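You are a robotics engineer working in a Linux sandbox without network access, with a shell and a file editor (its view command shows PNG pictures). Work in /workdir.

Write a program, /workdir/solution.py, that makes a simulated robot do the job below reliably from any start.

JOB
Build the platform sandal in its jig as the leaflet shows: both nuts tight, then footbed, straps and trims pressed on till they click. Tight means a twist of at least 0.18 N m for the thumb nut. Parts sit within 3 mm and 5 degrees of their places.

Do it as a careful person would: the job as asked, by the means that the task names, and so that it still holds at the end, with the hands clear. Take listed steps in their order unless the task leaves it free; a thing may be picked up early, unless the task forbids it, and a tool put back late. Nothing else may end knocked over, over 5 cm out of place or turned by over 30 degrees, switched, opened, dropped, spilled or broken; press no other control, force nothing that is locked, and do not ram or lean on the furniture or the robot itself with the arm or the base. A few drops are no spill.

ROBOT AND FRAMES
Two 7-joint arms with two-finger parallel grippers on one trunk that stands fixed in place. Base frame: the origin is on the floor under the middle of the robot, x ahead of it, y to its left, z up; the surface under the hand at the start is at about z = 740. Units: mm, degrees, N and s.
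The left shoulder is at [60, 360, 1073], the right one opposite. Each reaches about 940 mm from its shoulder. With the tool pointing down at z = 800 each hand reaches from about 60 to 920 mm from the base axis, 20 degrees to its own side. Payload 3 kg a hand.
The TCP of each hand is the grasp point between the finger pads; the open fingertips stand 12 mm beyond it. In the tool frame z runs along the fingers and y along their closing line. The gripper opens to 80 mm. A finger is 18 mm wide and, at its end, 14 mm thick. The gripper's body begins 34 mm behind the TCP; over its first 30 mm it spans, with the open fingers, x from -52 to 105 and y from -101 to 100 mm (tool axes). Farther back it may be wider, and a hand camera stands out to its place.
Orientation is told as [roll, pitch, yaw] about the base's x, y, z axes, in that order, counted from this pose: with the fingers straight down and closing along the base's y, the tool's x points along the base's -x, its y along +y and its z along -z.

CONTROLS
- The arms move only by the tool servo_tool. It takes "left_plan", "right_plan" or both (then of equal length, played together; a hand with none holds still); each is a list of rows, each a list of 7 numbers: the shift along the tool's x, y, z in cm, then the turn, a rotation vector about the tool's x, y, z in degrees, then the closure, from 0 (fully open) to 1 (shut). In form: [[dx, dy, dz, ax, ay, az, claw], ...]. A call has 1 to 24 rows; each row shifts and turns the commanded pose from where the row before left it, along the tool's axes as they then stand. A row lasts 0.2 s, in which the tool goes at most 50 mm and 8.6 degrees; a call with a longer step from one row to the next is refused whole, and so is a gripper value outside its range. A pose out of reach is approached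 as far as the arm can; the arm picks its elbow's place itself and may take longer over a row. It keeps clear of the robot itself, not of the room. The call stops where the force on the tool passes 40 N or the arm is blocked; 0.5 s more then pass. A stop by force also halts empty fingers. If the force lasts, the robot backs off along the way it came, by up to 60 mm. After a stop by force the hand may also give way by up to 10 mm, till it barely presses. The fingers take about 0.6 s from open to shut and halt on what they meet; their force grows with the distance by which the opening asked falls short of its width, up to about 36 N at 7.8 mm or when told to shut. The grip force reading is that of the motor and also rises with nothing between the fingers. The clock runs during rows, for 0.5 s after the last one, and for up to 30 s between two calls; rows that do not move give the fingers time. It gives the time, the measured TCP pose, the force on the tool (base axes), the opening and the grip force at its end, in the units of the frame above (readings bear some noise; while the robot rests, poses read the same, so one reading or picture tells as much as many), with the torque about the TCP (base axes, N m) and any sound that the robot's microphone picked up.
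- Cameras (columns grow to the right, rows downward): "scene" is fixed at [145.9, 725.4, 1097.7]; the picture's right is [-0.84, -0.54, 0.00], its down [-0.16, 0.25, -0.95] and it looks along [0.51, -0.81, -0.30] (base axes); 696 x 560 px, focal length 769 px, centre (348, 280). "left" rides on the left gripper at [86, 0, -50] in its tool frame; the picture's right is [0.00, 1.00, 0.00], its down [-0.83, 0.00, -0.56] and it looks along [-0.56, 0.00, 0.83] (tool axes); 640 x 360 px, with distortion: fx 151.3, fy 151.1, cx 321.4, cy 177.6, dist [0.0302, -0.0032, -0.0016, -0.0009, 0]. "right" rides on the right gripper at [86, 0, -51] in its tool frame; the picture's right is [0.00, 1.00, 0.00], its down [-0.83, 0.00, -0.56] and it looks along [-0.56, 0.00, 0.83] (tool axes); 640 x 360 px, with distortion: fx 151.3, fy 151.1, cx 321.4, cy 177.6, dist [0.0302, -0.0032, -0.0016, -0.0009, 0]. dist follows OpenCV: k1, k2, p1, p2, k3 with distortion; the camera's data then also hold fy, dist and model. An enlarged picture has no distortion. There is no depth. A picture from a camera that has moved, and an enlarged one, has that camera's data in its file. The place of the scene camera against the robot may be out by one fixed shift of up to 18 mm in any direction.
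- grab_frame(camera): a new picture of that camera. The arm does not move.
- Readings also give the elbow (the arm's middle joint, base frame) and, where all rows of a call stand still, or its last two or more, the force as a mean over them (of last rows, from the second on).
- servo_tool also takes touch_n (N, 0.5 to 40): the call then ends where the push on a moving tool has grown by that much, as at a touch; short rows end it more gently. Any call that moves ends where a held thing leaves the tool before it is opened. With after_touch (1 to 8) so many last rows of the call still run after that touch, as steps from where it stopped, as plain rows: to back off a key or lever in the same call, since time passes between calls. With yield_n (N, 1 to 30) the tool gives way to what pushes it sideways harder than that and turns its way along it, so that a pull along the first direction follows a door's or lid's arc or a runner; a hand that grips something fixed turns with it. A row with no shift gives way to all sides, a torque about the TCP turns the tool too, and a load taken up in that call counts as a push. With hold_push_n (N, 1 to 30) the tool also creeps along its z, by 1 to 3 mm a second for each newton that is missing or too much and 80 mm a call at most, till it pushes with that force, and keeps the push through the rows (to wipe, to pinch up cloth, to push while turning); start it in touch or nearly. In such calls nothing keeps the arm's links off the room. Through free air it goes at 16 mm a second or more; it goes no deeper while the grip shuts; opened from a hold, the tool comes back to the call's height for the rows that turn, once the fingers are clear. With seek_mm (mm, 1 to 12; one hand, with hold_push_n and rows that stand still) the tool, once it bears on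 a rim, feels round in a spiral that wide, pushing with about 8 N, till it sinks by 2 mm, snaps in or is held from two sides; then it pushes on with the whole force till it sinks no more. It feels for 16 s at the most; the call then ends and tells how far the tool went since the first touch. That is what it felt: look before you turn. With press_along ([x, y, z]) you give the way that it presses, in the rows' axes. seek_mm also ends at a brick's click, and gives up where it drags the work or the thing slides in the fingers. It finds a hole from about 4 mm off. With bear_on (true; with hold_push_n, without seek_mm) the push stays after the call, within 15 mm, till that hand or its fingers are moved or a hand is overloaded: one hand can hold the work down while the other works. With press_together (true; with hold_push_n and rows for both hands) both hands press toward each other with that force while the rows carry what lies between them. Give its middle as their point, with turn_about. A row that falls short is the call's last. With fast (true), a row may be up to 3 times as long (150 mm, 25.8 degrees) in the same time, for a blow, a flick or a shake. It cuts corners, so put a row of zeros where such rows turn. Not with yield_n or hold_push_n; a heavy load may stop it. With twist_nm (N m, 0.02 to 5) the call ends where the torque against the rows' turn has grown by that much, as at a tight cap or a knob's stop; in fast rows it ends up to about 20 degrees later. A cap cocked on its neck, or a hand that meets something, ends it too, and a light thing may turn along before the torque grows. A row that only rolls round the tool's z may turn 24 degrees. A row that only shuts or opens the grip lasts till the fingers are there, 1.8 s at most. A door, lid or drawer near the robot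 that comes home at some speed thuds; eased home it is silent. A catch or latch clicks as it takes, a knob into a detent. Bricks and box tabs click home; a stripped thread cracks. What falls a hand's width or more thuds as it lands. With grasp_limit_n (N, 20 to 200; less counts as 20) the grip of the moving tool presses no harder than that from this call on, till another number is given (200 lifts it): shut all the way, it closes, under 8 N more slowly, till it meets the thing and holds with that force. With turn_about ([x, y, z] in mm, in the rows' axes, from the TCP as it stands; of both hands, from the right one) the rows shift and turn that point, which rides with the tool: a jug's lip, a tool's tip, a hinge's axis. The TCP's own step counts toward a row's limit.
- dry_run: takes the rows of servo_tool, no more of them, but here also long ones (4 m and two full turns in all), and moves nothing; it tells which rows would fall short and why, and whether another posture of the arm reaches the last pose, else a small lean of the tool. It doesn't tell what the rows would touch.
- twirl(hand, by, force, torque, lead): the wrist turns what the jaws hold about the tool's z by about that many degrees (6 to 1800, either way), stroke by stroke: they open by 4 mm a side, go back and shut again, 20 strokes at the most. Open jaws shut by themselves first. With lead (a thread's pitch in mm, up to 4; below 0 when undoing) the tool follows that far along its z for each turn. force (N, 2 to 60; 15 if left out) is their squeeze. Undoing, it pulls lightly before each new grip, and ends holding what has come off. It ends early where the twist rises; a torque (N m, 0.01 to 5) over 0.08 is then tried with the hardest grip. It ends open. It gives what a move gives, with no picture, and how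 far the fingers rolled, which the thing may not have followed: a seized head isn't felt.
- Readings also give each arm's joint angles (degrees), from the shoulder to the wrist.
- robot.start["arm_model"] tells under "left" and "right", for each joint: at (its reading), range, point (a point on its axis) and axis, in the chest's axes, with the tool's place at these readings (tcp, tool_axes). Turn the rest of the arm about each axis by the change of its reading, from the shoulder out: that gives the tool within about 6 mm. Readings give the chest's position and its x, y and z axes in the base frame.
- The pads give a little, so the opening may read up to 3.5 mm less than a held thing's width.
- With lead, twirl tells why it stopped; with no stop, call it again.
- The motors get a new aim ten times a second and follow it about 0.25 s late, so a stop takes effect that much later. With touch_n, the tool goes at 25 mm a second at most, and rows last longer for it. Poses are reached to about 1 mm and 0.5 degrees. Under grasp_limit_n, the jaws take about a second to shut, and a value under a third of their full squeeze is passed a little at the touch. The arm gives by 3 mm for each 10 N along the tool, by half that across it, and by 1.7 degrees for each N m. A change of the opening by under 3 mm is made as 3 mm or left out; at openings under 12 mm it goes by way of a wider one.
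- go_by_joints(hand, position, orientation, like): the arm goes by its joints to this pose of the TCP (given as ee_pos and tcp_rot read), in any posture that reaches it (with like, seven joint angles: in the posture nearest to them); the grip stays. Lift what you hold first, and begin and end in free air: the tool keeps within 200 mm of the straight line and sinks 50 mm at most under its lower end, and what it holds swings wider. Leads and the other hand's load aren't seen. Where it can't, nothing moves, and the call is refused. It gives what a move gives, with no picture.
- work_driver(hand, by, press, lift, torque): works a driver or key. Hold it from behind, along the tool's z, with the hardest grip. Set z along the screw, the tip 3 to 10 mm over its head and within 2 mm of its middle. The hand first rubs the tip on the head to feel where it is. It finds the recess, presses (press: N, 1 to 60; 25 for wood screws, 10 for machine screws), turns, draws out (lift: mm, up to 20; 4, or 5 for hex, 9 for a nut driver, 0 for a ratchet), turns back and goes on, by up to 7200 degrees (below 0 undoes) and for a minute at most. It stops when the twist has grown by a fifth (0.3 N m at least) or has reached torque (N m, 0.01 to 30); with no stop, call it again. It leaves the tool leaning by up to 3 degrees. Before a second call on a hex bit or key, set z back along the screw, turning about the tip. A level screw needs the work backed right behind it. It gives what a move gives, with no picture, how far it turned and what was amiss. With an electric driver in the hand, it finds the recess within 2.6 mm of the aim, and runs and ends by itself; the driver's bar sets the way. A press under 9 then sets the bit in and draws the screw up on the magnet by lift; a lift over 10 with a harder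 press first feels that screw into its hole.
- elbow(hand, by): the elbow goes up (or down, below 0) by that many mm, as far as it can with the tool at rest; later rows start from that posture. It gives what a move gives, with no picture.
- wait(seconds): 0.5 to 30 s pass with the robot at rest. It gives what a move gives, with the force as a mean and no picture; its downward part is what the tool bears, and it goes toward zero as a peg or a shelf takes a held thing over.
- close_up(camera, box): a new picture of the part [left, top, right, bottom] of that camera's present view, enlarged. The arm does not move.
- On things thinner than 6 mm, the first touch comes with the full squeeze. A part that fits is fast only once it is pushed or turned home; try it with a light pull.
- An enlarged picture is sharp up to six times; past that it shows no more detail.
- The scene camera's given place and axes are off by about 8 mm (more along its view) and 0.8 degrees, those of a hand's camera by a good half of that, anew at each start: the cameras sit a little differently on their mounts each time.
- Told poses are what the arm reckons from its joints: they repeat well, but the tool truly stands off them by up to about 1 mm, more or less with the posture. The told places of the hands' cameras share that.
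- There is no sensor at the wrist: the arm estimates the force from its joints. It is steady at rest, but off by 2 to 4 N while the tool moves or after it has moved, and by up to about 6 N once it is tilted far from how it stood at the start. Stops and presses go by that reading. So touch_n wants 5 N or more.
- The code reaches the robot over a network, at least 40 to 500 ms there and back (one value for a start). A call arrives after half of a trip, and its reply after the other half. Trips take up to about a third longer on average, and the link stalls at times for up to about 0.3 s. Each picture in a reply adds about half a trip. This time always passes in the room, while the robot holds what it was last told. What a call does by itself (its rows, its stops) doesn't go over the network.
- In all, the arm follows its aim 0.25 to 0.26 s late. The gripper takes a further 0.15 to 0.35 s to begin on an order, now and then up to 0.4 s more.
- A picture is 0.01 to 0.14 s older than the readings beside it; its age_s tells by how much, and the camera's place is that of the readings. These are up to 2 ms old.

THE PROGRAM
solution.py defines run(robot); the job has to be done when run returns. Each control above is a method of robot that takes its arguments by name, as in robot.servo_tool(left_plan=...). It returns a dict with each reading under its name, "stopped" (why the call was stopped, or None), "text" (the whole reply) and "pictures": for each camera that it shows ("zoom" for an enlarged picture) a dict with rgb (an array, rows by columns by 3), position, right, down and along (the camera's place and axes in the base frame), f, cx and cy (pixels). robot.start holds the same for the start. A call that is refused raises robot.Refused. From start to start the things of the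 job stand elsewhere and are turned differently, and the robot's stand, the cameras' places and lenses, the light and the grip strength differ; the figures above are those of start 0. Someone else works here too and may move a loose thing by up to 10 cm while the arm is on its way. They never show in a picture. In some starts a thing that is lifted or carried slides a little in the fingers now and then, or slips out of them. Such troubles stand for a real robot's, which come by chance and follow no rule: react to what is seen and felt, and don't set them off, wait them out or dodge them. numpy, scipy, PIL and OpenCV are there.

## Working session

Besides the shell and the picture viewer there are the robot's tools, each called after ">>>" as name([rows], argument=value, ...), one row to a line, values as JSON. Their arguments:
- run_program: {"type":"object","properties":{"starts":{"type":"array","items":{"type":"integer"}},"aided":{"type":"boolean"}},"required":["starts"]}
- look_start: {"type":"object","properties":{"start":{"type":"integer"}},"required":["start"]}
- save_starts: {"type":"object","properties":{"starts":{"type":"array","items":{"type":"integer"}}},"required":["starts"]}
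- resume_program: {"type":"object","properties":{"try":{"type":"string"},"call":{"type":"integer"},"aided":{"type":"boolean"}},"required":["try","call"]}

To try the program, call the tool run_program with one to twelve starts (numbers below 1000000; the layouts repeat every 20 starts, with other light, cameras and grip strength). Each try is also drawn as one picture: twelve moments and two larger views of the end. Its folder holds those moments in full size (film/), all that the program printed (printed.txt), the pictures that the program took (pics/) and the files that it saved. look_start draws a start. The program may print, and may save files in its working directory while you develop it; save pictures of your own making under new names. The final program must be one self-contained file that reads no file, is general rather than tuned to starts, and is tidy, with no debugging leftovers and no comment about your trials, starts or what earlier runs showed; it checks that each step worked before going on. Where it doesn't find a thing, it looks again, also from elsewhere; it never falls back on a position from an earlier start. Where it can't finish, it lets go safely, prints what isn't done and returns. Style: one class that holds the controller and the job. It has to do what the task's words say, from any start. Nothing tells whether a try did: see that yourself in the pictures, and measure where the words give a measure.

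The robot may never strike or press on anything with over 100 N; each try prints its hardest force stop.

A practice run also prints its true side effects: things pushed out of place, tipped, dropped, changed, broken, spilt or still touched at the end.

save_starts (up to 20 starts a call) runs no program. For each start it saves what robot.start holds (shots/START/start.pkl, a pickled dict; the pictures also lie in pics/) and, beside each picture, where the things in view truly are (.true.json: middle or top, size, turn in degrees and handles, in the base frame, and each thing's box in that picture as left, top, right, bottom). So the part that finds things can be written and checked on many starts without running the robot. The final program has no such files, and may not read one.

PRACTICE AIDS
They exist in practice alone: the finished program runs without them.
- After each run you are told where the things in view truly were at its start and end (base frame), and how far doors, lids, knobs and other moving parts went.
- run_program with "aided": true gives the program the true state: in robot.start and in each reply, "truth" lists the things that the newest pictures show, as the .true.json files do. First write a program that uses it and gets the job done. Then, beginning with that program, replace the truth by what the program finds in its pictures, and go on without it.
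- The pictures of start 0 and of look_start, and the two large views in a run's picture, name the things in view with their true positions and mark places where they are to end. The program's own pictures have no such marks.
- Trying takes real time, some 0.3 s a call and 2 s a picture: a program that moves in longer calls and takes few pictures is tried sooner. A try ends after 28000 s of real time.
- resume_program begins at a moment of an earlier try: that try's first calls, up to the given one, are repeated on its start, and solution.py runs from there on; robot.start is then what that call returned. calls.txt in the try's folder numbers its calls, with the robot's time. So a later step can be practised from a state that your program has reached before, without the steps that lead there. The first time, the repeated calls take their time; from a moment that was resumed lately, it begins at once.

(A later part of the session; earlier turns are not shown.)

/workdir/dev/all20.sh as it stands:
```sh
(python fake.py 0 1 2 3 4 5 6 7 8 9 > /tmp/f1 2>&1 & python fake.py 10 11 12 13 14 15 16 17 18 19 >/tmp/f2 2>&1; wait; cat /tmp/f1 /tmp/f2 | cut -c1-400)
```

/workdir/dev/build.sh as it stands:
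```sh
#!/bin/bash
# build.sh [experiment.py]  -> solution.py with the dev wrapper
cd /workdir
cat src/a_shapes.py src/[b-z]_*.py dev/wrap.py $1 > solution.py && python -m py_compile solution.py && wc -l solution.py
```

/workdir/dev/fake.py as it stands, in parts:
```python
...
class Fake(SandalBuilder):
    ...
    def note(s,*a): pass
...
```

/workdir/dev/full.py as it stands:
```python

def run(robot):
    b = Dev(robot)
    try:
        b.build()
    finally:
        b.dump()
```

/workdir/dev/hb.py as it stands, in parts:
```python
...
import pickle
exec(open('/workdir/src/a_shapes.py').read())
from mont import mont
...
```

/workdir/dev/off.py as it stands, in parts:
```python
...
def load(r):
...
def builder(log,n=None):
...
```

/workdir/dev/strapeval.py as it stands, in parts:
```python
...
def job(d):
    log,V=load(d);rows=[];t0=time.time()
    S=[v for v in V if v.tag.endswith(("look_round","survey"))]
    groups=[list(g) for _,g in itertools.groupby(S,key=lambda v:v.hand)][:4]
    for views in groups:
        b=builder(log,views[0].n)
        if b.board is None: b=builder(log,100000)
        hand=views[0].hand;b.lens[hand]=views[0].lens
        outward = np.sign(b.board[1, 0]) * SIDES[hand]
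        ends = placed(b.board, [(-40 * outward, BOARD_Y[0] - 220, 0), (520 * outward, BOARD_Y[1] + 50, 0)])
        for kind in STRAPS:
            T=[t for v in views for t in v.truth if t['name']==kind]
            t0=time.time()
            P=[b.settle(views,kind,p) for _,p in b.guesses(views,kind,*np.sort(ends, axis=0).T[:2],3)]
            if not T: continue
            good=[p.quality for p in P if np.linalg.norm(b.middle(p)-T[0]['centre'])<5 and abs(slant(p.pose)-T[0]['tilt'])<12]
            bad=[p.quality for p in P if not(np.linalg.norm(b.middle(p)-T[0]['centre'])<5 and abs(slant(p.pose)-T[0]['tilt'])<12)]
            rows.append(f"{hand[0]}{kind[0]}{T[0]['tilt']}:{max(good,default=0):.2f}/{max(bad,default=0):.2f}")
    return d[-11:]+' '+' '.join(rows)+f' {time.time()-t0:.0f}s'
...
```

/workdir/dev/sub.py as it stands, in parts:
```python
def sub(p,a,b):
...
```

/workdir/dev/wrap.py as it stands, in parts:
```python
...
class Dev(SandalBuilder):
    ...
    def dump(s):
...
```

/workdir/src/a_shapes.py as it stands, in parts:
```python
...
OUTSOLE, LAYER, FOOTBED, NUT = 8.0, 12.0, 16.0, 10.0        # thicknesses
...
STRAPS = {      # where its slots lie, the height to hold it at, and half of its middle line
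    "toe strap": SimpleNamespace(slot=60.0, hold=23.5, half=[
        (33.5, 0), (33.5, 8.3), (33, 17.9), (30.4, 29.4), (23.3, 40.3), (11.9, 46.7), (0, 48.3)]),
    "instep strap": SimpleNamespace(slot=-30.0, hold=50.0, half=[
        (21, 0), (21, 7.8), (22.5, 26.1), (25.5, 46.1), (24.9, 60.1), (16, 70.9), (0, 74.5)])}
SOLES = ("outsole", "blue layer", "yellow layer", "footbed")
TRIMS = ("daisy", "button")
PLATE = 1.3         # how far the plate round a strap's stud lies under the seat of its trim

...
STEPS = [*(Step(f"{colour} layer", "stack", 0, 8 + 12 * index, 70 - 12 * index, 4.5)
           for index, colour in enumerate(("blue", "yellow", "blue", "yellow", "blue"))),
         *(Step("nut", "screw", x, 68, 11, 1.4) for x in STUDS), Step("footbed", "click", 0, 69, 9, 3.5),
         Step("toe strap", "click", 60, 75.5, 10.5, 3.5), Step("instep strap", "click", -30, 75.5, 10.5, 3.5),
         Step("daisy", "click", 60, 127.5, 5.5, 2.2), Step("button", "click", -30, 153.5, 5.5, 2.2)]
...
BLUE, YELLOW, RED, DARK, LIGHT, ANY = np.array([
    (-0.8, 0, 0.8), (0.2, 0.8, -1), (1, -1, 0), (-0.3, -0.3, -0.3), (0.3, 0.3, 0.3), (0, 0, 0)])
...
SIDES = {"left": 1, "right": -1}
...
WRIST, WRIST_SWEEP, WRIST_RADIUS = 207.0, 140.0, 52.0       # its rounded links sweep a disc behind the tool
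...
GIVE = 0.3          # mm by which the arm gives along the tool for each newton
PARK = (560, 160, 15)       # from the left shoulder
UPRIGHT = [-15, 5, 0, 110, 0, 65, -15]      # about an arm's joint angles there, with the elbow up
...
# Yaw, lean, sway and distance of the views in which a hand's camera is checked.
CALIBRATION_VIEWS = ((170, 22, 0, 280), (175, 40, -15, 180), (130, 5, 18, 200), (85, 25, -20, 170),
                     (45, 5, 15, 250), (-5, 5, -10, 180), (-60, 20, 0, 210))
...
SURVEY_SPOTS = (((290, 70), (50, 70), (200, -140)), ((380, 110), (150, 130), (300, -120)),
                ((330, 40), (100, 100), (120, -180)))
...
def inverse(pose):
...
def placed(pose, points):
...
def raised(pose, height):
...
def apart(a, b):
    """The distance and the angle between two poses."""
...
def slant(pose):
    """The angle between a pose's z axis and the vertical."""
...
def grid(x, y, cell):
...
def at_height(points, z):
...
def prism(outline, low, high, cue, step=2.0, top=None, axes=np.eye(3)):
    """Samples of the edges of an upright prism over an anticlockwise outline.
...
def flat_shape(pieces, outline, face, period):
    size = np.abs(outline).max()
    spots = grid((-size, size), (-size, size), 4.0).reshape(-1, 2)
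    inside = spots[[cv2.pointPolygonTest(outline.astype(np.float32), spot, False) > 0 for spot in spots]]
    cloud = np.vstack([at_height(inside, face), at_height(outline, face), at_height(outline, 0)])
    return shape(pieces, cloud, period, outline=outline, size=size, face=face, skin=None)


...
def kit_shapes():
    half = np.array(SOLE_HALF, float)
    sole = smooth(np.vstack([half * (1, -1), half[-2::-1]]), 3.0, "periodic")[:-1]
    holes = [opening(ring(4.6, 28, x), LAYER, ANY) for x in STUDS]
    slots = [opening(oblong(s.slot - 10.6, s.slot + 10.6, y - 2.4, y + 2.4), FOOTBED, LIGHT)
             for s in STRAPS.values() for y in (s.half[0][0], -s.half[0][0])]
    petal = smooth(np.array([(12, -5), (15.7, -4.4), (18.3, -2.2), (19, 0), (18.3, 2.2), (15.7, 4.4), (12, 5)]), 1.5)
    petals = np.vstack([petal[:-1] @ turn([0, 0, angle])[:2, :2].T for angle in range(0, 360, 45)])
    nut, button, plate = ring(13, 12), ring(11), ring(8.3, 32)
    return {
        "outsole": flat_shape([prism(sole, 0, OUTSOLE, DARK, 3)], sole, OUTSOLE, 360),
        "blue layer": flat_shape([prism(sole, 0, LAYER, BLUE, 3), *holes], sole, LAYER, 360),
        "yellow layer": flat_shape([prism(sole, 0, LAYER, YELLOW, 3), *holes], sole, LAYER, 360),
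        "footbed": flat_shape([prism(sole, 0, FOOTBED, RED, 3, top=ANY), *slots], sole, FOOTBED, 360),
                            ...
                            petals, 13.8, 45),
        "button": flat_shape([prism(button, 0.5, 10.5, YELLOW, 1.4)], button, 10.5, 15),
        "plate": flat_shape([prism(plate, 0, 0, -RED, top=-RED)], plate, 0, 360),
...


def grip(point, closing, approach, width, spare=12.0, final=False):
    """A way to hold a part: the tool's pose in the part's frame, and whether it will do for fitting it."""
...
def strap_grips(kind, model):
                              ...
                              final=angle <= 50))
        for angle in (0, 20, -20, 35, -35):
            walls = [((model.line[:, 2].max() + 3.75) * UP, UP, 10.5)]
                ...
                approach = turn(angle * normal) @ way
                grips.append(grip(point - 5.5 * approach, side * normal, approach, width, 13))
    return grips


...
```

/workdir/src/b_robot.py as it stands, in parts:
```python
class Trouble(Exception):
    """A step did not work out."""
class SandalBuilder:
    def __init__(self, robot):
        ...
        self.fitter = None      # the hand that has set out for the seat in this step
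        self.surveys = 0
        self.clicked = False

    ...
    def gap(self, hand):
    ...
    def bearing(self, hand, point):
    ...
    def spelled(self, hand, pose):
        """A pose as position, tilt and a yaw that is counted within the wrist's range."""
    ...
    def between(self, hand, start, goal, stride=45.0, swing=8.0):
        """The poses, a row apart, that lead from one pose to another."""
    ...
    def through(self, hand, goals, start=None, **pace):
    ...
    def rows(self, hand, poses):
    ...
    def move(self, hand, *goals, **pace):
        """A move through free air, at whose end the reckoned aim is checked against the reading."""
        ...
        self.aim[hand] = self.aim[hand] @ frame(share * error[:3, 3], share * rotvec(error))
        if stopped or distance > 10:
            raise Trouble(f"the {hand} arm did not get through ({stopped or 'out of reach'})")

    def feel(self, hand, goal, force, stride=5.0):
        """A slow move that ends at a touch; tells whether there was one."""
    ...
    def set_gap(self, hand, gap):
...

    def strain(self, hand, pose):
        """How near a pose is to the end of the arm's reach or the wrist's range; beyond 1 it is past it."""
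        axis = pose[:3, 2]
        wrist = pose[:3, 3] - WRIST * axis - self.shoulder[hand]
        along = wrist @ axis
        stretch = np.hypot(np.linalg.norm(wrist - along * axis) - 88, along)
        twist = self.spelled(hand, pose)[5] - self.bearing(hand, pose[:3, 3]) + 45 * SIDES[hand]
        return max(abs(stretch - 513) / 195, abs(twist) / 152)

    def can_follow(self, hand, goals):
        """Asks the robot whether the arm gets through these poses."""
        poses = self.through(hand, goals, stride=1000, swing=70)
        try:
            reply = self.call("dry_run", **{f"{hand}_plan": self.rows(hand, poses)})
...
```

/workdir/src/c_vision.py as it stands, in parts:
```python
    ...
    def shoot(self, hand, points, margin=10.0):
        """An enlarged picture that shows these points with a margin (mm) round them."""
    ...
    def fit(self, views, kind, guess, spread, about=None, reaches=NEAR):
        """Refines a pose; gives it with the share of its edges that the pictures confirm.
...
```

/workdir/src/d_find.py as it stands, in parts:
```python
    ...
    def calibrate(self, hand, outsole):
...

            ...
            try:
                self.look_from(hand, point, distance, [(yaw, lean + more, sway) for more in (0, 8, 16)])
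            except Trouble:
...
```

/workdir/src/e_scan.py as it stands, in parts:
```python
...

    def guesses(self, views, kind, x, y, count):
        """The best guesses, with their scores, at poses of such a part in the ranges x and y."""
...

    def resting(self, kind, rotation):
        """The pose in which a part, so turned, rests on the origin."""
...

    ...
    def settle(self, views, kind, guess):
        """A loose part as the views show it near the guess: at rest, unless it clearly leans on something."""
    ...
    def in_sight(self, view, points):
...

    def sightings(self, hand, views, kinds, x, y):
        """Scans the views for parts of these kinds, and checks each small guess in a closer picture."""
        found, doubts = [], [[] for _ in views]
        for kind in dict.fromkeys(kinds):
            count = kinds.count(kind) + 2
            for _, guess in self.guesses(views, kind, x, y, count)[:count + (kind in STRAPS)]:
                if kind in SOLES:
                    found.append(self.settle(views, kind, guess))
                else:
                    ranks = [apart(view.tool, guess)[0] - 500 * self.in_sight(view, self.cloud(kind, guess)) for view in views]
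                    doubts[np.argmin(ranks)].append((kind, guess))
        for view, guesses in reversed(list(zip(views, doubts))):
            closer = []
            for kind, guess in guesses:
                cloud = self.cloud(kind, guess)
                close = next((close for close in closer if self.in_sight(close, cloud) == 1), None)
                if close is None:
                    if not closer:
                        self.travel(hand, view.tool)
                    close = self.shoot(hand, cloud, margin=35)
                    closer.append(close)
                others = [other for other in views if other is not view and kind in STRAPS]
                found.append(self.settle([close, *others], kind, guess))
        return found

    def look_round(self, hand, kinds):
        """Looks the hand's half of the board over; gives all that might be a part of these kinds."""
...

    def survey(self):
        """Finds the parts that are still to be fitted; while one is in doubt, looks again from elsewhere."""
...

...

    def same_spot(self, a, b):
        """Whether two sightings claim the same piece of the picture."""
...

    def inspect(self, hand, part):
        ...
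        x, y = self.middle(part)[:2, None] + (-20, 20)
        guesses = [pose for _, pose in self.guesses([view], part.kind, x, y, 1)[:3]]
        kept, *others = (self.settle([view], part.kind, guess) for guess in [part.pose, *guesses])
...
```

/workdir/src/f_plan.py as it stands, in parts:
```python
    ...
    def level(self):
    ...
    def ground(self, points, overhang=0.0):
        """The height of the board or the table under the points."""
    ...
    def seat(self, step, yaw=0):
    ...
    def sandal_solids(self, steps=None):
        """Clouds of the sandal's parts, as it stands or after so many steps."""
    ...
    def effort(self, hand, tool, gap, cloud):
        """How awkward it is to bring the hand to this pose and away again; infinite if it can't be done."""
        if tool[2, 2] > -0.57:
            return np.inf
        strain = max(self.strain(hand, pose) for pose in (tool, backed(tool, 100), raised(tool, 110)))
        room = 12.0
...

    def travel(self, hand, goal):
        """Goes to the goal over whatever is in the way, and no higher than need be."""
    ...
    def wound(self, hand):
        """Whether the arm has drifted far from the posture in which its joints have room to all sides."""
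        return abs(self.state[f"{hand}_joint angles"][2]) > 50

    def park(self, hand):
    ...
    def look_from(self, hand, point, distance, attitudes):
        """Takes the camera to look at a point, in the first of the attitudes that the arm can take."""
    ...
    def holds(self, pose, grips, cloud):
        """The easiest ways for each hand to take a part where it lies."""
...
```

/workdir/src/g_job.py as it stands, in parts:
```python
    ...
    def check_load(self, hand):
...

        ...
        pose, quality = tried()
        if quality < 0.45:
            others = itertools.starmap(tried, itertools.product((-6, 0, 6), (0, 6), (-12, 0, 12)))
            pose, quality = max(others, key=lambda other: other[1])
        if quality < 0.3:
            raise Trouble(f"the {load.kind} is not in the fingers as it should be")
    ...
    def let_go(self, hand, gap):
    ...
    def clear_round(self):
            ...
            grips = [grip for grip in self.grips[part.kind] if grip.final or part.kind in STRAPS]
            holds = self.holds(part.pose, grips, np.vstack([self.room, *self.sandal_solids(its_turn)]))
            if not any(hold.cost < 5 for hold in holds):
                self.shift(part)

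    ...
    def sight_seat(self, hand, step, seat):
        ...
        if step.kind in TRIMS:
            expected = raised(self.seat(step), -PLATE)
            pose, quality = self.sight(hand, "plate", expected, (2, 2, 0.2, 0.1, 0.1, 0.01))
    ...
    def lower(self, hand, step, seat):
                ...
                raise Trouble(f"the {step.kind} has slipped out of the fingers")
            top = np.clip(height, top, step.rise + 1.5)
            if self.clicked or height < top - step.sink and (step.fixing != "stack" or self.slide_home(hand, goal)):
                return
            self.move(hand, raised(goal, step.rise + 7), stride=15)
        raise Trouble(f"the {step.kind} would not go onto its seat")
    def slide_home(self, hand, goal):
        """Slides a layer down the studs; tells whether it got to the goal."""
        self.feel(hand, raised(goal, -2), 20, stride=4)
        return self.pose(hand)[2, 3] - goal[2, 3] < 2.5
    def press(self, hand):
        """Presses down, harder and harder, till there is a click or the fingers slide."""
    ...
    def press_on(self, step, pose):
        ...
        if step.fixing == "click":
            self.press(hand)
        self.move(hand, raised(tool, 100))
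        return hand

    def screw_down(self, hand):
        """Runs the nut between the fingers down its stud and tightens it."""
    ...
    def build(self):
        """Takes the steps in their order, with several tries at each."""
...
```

```bash
cd /workdir/dev; cat > /tmp/e.py <<'E'
from sub import *
A,B,E,F,G='src/a_shapes.py','src/b_robot.py','src/e_scan.py','src/f_plan.py','src/g_job.py'
sub(A,'PLATE = 1.3         # how far the plate round a strap\'s stud lies under the seat of its trim','PLATE = 1.0         # how far the rim of the plate round a strap\'s stud shows above the seat of its trim')
sub(G,'raised(self.seat(step), -PLATE)','raised(self.seat(step), PLATE)')
sub(A,'prism(button, 0.5, 10.5, YELLOW, 1.4)','prism(button, 0.5, 11.5, YELLOW, 1.4)')
sub(A,'at_height(inside, face), at','at_height(inside, face - 1), at')
sub(A,'for angle in (0, 20, -20, 35, -35):','for angle in (0, 13, -13, 24, -24, 35, -35):')
sub(A,'side * normal, approach, width, 13))','side * normal, approach, width, 17))')
sub(A,'PARK = (560','UPPER_ARM, FOREARM, WRIST_OFFSET = 327.0, 393.0, 88.0\nPARK = (560')
sub(A,'''        self.surveys = 0
''','''        self.barred = []        # hands and the poses that they turned out not to reach
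        self.surveys = 0
''')
between(B,'    def strain(self','    def can_follow','''    def strain(self, hand, pose):
        """How near a pose is to the end of the arm's reach or the wrist's range; beyond 1 it is past it."""
        axis = pose[:3, 2]
        wrist = pose[:3, 3] - WRIST * axis - self.shoulder[hand]
        along = wrist @ axis
        across = np.linalg.norm(wrist - along * axis) - WRIST_OFFSET
        stretch = np.hypot(across, along)
        spread = np.arccos(min((stretch ** 2 + FOREARM ** 2 - UPPER_ARM ** 2) / (2 * stretch * FOREARM), 1))
        bend = np.degrees(np.arctan2(across, along) - spread) - 12
        twist = self.spelled(hand, pose)[5] - self.bearing(hand, pose[:3, 3]) + 45 * SIDES[hand]
        return max(abs(stretch - 513) / 195, abs(twist) / 152, abs(bend - 75) / 90)

''')
sub(B,'''        if stopped or distance > 10:
''','''        if distance > 10:
            self.barred.append((hand, goals[-1]))
        if stopped or distance > 10:
''')
sub(F,'''        if tool[2, 2] > -0.57:
            return np.inf
''','''        if tool[2, 2] > -0.57 or any(arm == hand and all(np.less(apart(tool, pose), (130, 20)))
                                     for arm, pose in self.barred):
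            return np.inf
''')
sub(F,'''        return abs(self.state[f"{hand}_joint angles"][2]) > 50
''','''        angles = self.state[f"{hand}_joint angles"]
        return abs(angles[2]) > 50 or abs(angles[4]) > 100
''')
sub(A,'(175, 40, -15, 180)','(175, 32, -15, 180)')
sub('src/d_find.py','for more in (0, 8, 16)]','for more in (0, 8, -8, 16)]')
sub(G,'''            holds = self.holds(part.pose, grips, np.vstack([self.room, *self.sandal_solids(its_turn)]))
            if not any(hold.cost < 5 for hold in holds):
''','''            cloud = np.vstack([self.room, *self.sandal_solids(its_turn), self.cloud(part.kind, part.pose)])
            if not any(hold.cost < 6 for hold in self.holds(part.pose, grips, cloud)):
''')
sub(G,'''        if quality < 0.45:
            others = itertools.starmap(tried, itertools.product((-6, 0, 6), (0, 6), (-12, 0, 12)))
            pose, quality = max(others, key=lambda other: other[1])
''','''        if quality < 0.76:
            others = itertools.starmap(tried, itertools.product((-6, 0, 6), (0, 6), (-12, 0, 12)))
            pose, quality = max([(pose, quality + 0.05), *others], key=lambda other: other[1])
''')
sub(G,'''            top = np.clip(height, top, step.rise + 1.5)
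''','''            if height > step.rise + 4 and count > 2:
                break
            top = np.clip(height, top, step.rise + 1.5)
''')
sub(G,'self.move(hand, raised(goal, step.rise + 7), stride=15)','self.move(hand, raised(goal, step.rise + 7), stride=8)')
sub(G,'self.feel(hand, raised(goal, -2), 20, stride=4)','self.feel(hand, raised(goal, -2), 14, stride=3)')
sub(G,'''            self.press(hand)
        self.let_go(hand, plan.grip.gap)
''','''            self.press(hand)
        if step.kind in TRIMS and not self.clicked:     # it would fall off if it were let go
            raise Trouble(f"the {step.kind} did not click home")
        self.let_go(hand, plan.grip.gap)
''')
# finding
between(E,'    def guesses(self','    def resting','''    def guesses(self, views, kind, x, y, count, level=None):
        """The best guesses at poses of such a part in the ranges x and y, on the ground or at the given level."""
        small = kind not in SOLES and kind not in STRAPS
        border = np.array([-1, 1]) * (np.abs(self.shapes[kind].box - self.shapes[kind].middle).max() + 15)
        spots = grid(x + border, y + border, 1.25 if small else 2.5)
        spots = at_height(spots, level or self.ground(spots, 0 if small else 35))
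        found = (self.strap_guesses if kind in STRAPS else self.flat_guesses)(views, kind, spots, count)
        middle, half = np.mean([x, y], axis=1), np.ptp([x, y], axis=1) / 2 + 15
        return [pose for _, pose in sorted(found, key=lambda guess: -guess[0])
                if all(abs(placed(pose, self.shapes[kind].middle)[:2] - middle) < half)]

''')
sub('src/d_find.py','for _, guess in self.guesses(','for guess in self.guesses(')
between(E,'    def sightings(self','    def look_round','''    def sightings(self, hand, views, kinds, x, y):
        """Scans the views for parts of these kinds, and checks each small guess in a closer picture."""
        found, doubts = [], [[] for _ in views]
        for kind in dict.fromkeys(kinds):
            for guess in self.guesses(views, kind, x, y, kinds.count(kind) + 2):
                if kind in SOLES or kind in STRAPS:
                    found.append(self.settle(views, kind, guess))
                else:
                    cloud = self.cloud(kind, guess)
                    ranks = [apart(view.tool, guess)[0] - 500 * self.in_sight(view, cloud) for view in views]
                    doubts[np.argmin(ranks)].append((kind, guess))
        for view, guesses in reversed(list(zip(views, doubts))):
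            closer = []
            for kind, guess in guesses:
                cloud = self.cloud(kind, guess)
                close = next((close for close in closer if self.in_sight(close, cloud) == 1), None)
                if close is None:
                    if not closer:
                        self.travel(hand, view.tool)
                    close = self.shoot(hand, cloud, margin=35)
                    closer.append(close)
                found.append(self.settle([close], kind, guess))
        return found

''')
between(E,'    def survey(self','    def same_spot','''    def look_over_sandal(self, hand, kinds):
        """Gives all that might be a part of these kinds that has dropped onto the sandal or leans against it."""
        top = max([OUTSOLE] + [step.z + self.shapes[step.kind].face for step in STEPS[:self.done] if step.kind in SOLES])
        point, views, found = placed(self.sandal, (0, 0, top)), [], []
        for sway in (12, -12):
            self.look_from(hand, point, 290, [(-178 * SIDES[hand], lean, sway) for lean in (22, 30, 10, 38, 0)])
            views.append(self.shoot(hand, self.cloud("outsole", raised(self.sandal, top)), margin=75))
        x, y = point[:2, None] + [(-90, 90), (-170, 170)]
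        for kind in dict.fromkeys(kinds):
            for height in (20, 45, STUD_TOP) if kind in SOLES else (top,):
                for guess in self.guesses(views[-1:], kind, x, y, 3, self.level() + height):
                    found.append(self.settle(views, kind, guess))
        fitted = [SimpleNamespace(kind=step.kind, pose=self.seat(step)) for step in STEPS[:self.done]]
        return [part for part in found if not any(self.same_spot(part, other) for other in fitted)]

    def survey(self):
        """Finds the parts that are still to be fitted; while one is in doubt, looks again from elsewhere."""
        found = []
        for _ in SURVEY_SPOTS:
            for hand in SIDES:
                found += self.look_round(hand, [step.kind for step in STEPS[self.done:]])
            self.surveys += 1
            if doubtful := self.choose(found):
                found += self.look_over_sandal(list(SIDES)[self.surveys % 2], doubtful)
            if not self.choose(found):
                return

    def choose(self, found):
        """Takes the likeliest of the sightings for the loose parts; gives the kinds that are missing or in doubt."""
        missing, self.parts = [step.kind for step in STEPS[self.done:]], []
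        for part in sorted(found, key=self.certainty, reverse=True):
            if (part.kind in missing and self.certainty(part) > 0
                    and not any(self.same_spot(part, other) for other in self.parts)):
                self.parts.append(part)
                missing.remove(part.kind)
        return missing + [part.kind for part in self.parts if self.certainty(part) < 0.1]

    @staticmethod
    def certainty(part):
        """By how much a sighting fits better than a mistaken one can."""
        return part.quality - (0.57 if part.kind in STRAPS else 0.52 if part.kind in SOLES else 0.45)

''')
sub(E,'guesses = [pose for _, pose in self.guesses([view], part.kind, x, y, 1)[:3]]','guesses = self.guesses([view], part.kind, x, y, 1)')
E
python - < /tmp/e.py
cat > settleeval.py <<'E'
from off import *
import multiprocessing as mp,os
cv2.setNumThreads(1)
NAMES={'nut':'nut','button':'button','daisy':'daisy','blue layer':'layer','yellow layer':'layer','footbed':'footbed','toe strap':'toe strap','instep strap':'instep strap'}
def job(d):
    log,V=load(d);b=builder(log,100000);vs={v.n:v for v in V};rows=[];seen=set();cnt={}
    for e in log:
        if e.get('fit') in NAMES:
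            kind=e['fit'];views=[vs[n] for n in e['views']];tag=views[0].tag.split('/')[-1]
            key=(tuple(e['views']),kind,e['guess'].tobytes())
            if tag not in('sightings','inspect','look_round','sight') or key in seen: continue
            seen.add(key);cnt[kind,tag]=cnt.get((kind,tag),0)+1
            if cnt[kind,tag]>(12 if kind in STRAPS or tag!='inspect' else 4) or (tag=='sight' and kind not in STRAPS) or (tag=='sightings' and kind in STRAPS): continue
            for v in views: b.lens[v.hand]=v.lens
            if tag=='sight': p=SimpleNamespace(kind=kind);p.pose,p.quality=b.fit(views,kind,e['guess'],(3,3,3,2,2,8))
            else: p=b.settle(views,kind,e['guess'])
            T=[t for v in views for t in v.truth if NAMES[kind] in t['name']]
            ok=any(np.linalg.norm(b.middle(p)-t['centre'])<5 and abs(slant(p.pose)-t['tilt'])<12 for t in T)
            rows.append((d[-2:],e['n'],kind,tag,ok,p.quality,e['q']))
    return rows
R=sum(mp.Pool(2).map(job,sorted(glob.glob('/workdir/runs/023*'))),[])
pickle.dump(R,open('/tmp/R.pkl','wb'))
np.set_printoptions(precision=2)
for kind,tag in sorted({r[2:4] for r in R}):
    g,w=([r[5] for r in R if r[2:4]==(kind,tag) and r[4]==ok] for ok in(True,False))
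    print(kind,tag,len(g),np.percentile(g,[0,5,25,50]) if g else'',' wrong',len(w),np.percentile(w,[50,75,95,100]) if w else '')
E
time OMP_NUM_THREADS=1 python - < settleeval.py | cut -c1-450
```

```text
blue layer inspect 45 [0.87 0.91 0.92 0.93]  wrong 3 [0.3  0.6  0.83 0.89]
blue layer look_round 53 [0.56 0.64 0.73 0.78]  wrong 81 [0.37 0.39 0.52 0.56]
button inspect 42 [0.56 0.65 0.72 0.75]  wrong 2 [0.19 0.25 0.3  0.32]
button sightings 42 [0.56 0.59 0.63 0.68]  wrong 96 [0.28 0.34 0.41 0.42]
daisy inspect 40 [0.75 0.76 0.77 0.78]  wrong 0 
daisy sightings 48 [0.74 0.76 0.77 0.79]  wrong 90 [0.25 0.29 0.35 0.4 ]
footbed inspect 44 [0.72 0.78 0.82 0.84]  wrong 0 
footbed look_round 27 [0.62 0.63 0.74 0.81]  wrong 96 [0.32 0.35 0.37 0.4 ]
instep strap inspect 48 [0.6  0.71 0.75 0.78]  wrong 56 [0.28 0.34 0.53 0.58]
instep strap sight 8 [0.69 0.7  0.71 0.71]  wrong 0 
nut inspect 48 [0.69 0.75 0.86 0.89]  wrong 0 
nut sightings 36 [0.67 0.68 0.75 0.83]  wrong 95 [0.27 0.31 0.37 0.44]
toe strap inspect 50 [0.6  0.63 0.7  0.74]  wrong 58 [0.29 0.34 0.5  0.58]
toe strap sight 10 [0.84 0.84 0.85 0.86]  wrong 3 [0.   0.08 0.15 0.17]
yellow layer inspect 48 [0.85 0.88 0.95 0.96]  wrong 0 
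yellow layer look_round 39 [0.48 0.6  0.72 0.79]  wrong 90 [0.36 0.42 0.46 0.52]Traceback (most recent call last):
  File "<stdin>", line 10, in <module>
  File "/workdir/dev/sub.py", line 2, in sub
    p='/workdir/'+p;s=open(p).read(); assert s.count(a)==1,(p,s.count(a),a); open(p,'w').write(s.replace(a,b))
                                             ^^^^^^^^^^^^^
AssertionError: ('/workdir/src/a_shapes.py', 0, '        self.surveys = 0\n')

real	0m56.563s
user	1m40.977s
sys	0m3.990s
```

```bash
cd /workdir/dev; python - <<'E'
s=open('/tmp/e.py').read()
i=s.index("sub(A,'PLATE = 1.3");j=s.index("sub(A,'''        self.surveys = 0")
s=s[:i]+s[j:].replace("sub(A,'''        self.surveys = 0","sub(B,'''        self.surveys = 0")
s=s.replace("(0.57 if part.kind in STRAPS else 0.52 if part.kind in SOLES else 0.45)","(0.52 if part.kind in STRAPS or part.kind in SOLES else 0.45)")
open('/tmp/e.py','w').write(s)
E
python - < /tmp/e.py; bash build.sh dev/full.py; sed -i 's/for _,p in b.guesses/for p in b.guesses/' strapeval.py; time bash all20.sh
```

```text
1539 solution.py
0 51s r:blu r:yel l:blu r:but/15 > l:yel l:blu r:nut l:nut drag/0 r:foo l:toeW/13(14) > r:toe/45 l:insW/24(11) > l:ins/40 r:dai r:but
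1 56s r:blu r:yel l:blu r:but > l:yel l:blu r:nut l:nut drag/0 r:foo l:toeW/13(13) > r:toe/45 r:insW(10) > l:ins/40 r:dai r:but
2 29s r:blu r:yel l:blu r:nut/15 > r:yel l:blu r:nut r:nut drag/0 r:foo r:toe/15(15) > r:toe/40(10) r:insW/13(10) > l:ins/45 r:dai r:but
3 79s r:blu r:yel l:blu r:but > r:nut > l:yel l:blu r:nut r:nut drag/0 r:foo l:toeW/13(14) > r:toe/45 r:ins/15 r:dai r:but
4 44s r:blu r:yel l:blu r:dai > r:nut > l:yel l:blu r:nut r:nut drag/0 r:foo r:insW(10) > r:toe/15 l:ins/40 r:dai r:but
5 28s r:blu r:yel l:blu r:yel drag/0 l:blu r:nut r:nut drag/0 r:foo r:toeW/13(13) > r:toe/45 r:insW(10) > l:ins/40 r:dai r:but
6 30s r:blu r:yel l:blu r:nut > l:yel drag/0 l:blu r:nut r:nut drag/0 r:foo r:toe/15 r:insW/13(9) > l:ins/45 r:dai r:but
7 50s r:blu r:yel l:blu r:but > l:yel l:blu r:nut r:nut drag/0 r:foo r:toe/15 r:insW > l:ins/40 r:dai r:but
8 136s r:blu r:yel l:blu r:dai/15 > r:but/15 > r:nut > l:nut/15 > l:toe/35 > l:yel l:blu r:nut l:toe/2 > l:nut drag/0 r:foo l:toe r:insW/13(11) > l:ins/45 r:dai r:but
9 50s l:blu r:yel r:blu r:nut > r:nut > l:yel drag/0 l:blu r:nut r:nut drag/0 r:foo r:toe/15 r:insW/13(9) > l:ins/45 r:dai r:but
10 19s r:blu r:yel l:blu l:yel l:blu r:nut l:nut drag/0 r:foo l:toe/15 r:insW/13(15) > l:ins/45 r:dai r:but
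11 32s r:blu r:yel l:blu r:nut > r:yel drag/0 l:blu r:nut r:nut drag/0 r:foo r:insW(17) > r:toe/15 l:ins/45(9) r:dai r:but
12 92s r:blu r:yel l:blu r:but > r:nut > r:nut/15 > l:yel drag/0 l:blu l:nut r:nut drag/0 r:foo l:toeW(12) > r:toe/45 r:ins(9) > l:ins/40 r:dai r:but
13 56s r:blu r:yel l:blu r:but > r:nut > l:yel drag/0 l:blu r:nut r:nut drag/12 r:foo l:toe/15(13) > r:toe/45 r:ins/15(12) > l:ins/40 r:dai r:but
14 67s r:blu r:yel l:blu r:dai > r:but > l:yel l:blu l:nut r:nut drag/0 r:foo r:ins/15(12) > r:toe/15 r:ins/50 > l:ins r:dai r:but
15 52s r:blu r:yel l:blu r:but/24(12) > r:nut > l:yel l:blu r:nut r:nut drag/0 r:foo l:toeW/24(15) > r:toe/45 r:insW/13(11) > l:ins/40 r:dai r:but
16 38s r:blu r:yel l:blu l:yel l:blu l:nut r:nut/15(14) > r:nut drag/0 r:foo l:toeW/13(14) > r:toe/45 r:ins/15 r:dai r:but
17 45s r:blu r:yel l:blu r:nut/15 > l:yel drag/0 l:blu r:nut r:nut(12) > r:nut drag/0 r:foo r:toeW/24(17) > r:toe/40(10) r:insW/13(13) > l:ins/45 r:dai r:but
18 26s r:blu r:yel l:blu r:dai > r:yel l:blu r:nut r:nut drag/0 r:foo r:toeW(12) > r:toe/45 r:insW(12) > l:ins/40 r:dai r:but
19 66s r:blu r:yel l:blu r:but > l:yel l:blu r:nut r:nut drag/0 r:foo r:toeW(12) > r:toe/45 r:insW(10) > l:ins/40 r:dai r:but
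real	9m14.622s
user	17m12.318s
sys	0m6.516s
```

```bash
cd /workdir/dev; cat > drops.py <<'E'

class Clumsy(Dev):
    """Practice only: lets parts fall on the way to the seat, to try the recovery."""
    def lower(s, hand, step, seat):
        if not hasattr(s, 'drops'):
            s.rng = np.random.default_rng(int(abs(sum(s.robot.start['left_ee_pos']) * 1000)))
            s.drops = {int(s.rng.integers(0, 5)), int(s.rng.integers(5, 8)), int(s.rng.integers(8, 12))}
        if s.done in s.drops:
            s.drops.remove(s.done)
            goal = raised(seat @ inverse(s.load[hand].pose), step.rise + 15 if step.kind in SOLES else 100)
            poses = s.through(hand, [goal], stride=5); f = s.rng.uniform(0.45, 0.97)
            s.travel(hand, poses[int(f * len(poses))])
            s.note('DROP', step.kind, round(f, 2), placed(s.pose(hand) @ s.load[hand].pose, (0, 0, 0)) - s.sandal[:3, 3])
            s.set_gap(hand, s.gap(hand) + 14); s.set_gap(hand, 0)
            raise Trouble('dropped on purpose')
        super().lower(hand, step, seat)

def run(robot):
    b = Clumsy(robot)
    try:
        b.build()
    finally:
        b.dump()
E
bash build.sh dev/drops.py
```

```text
1555 solution.py
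```

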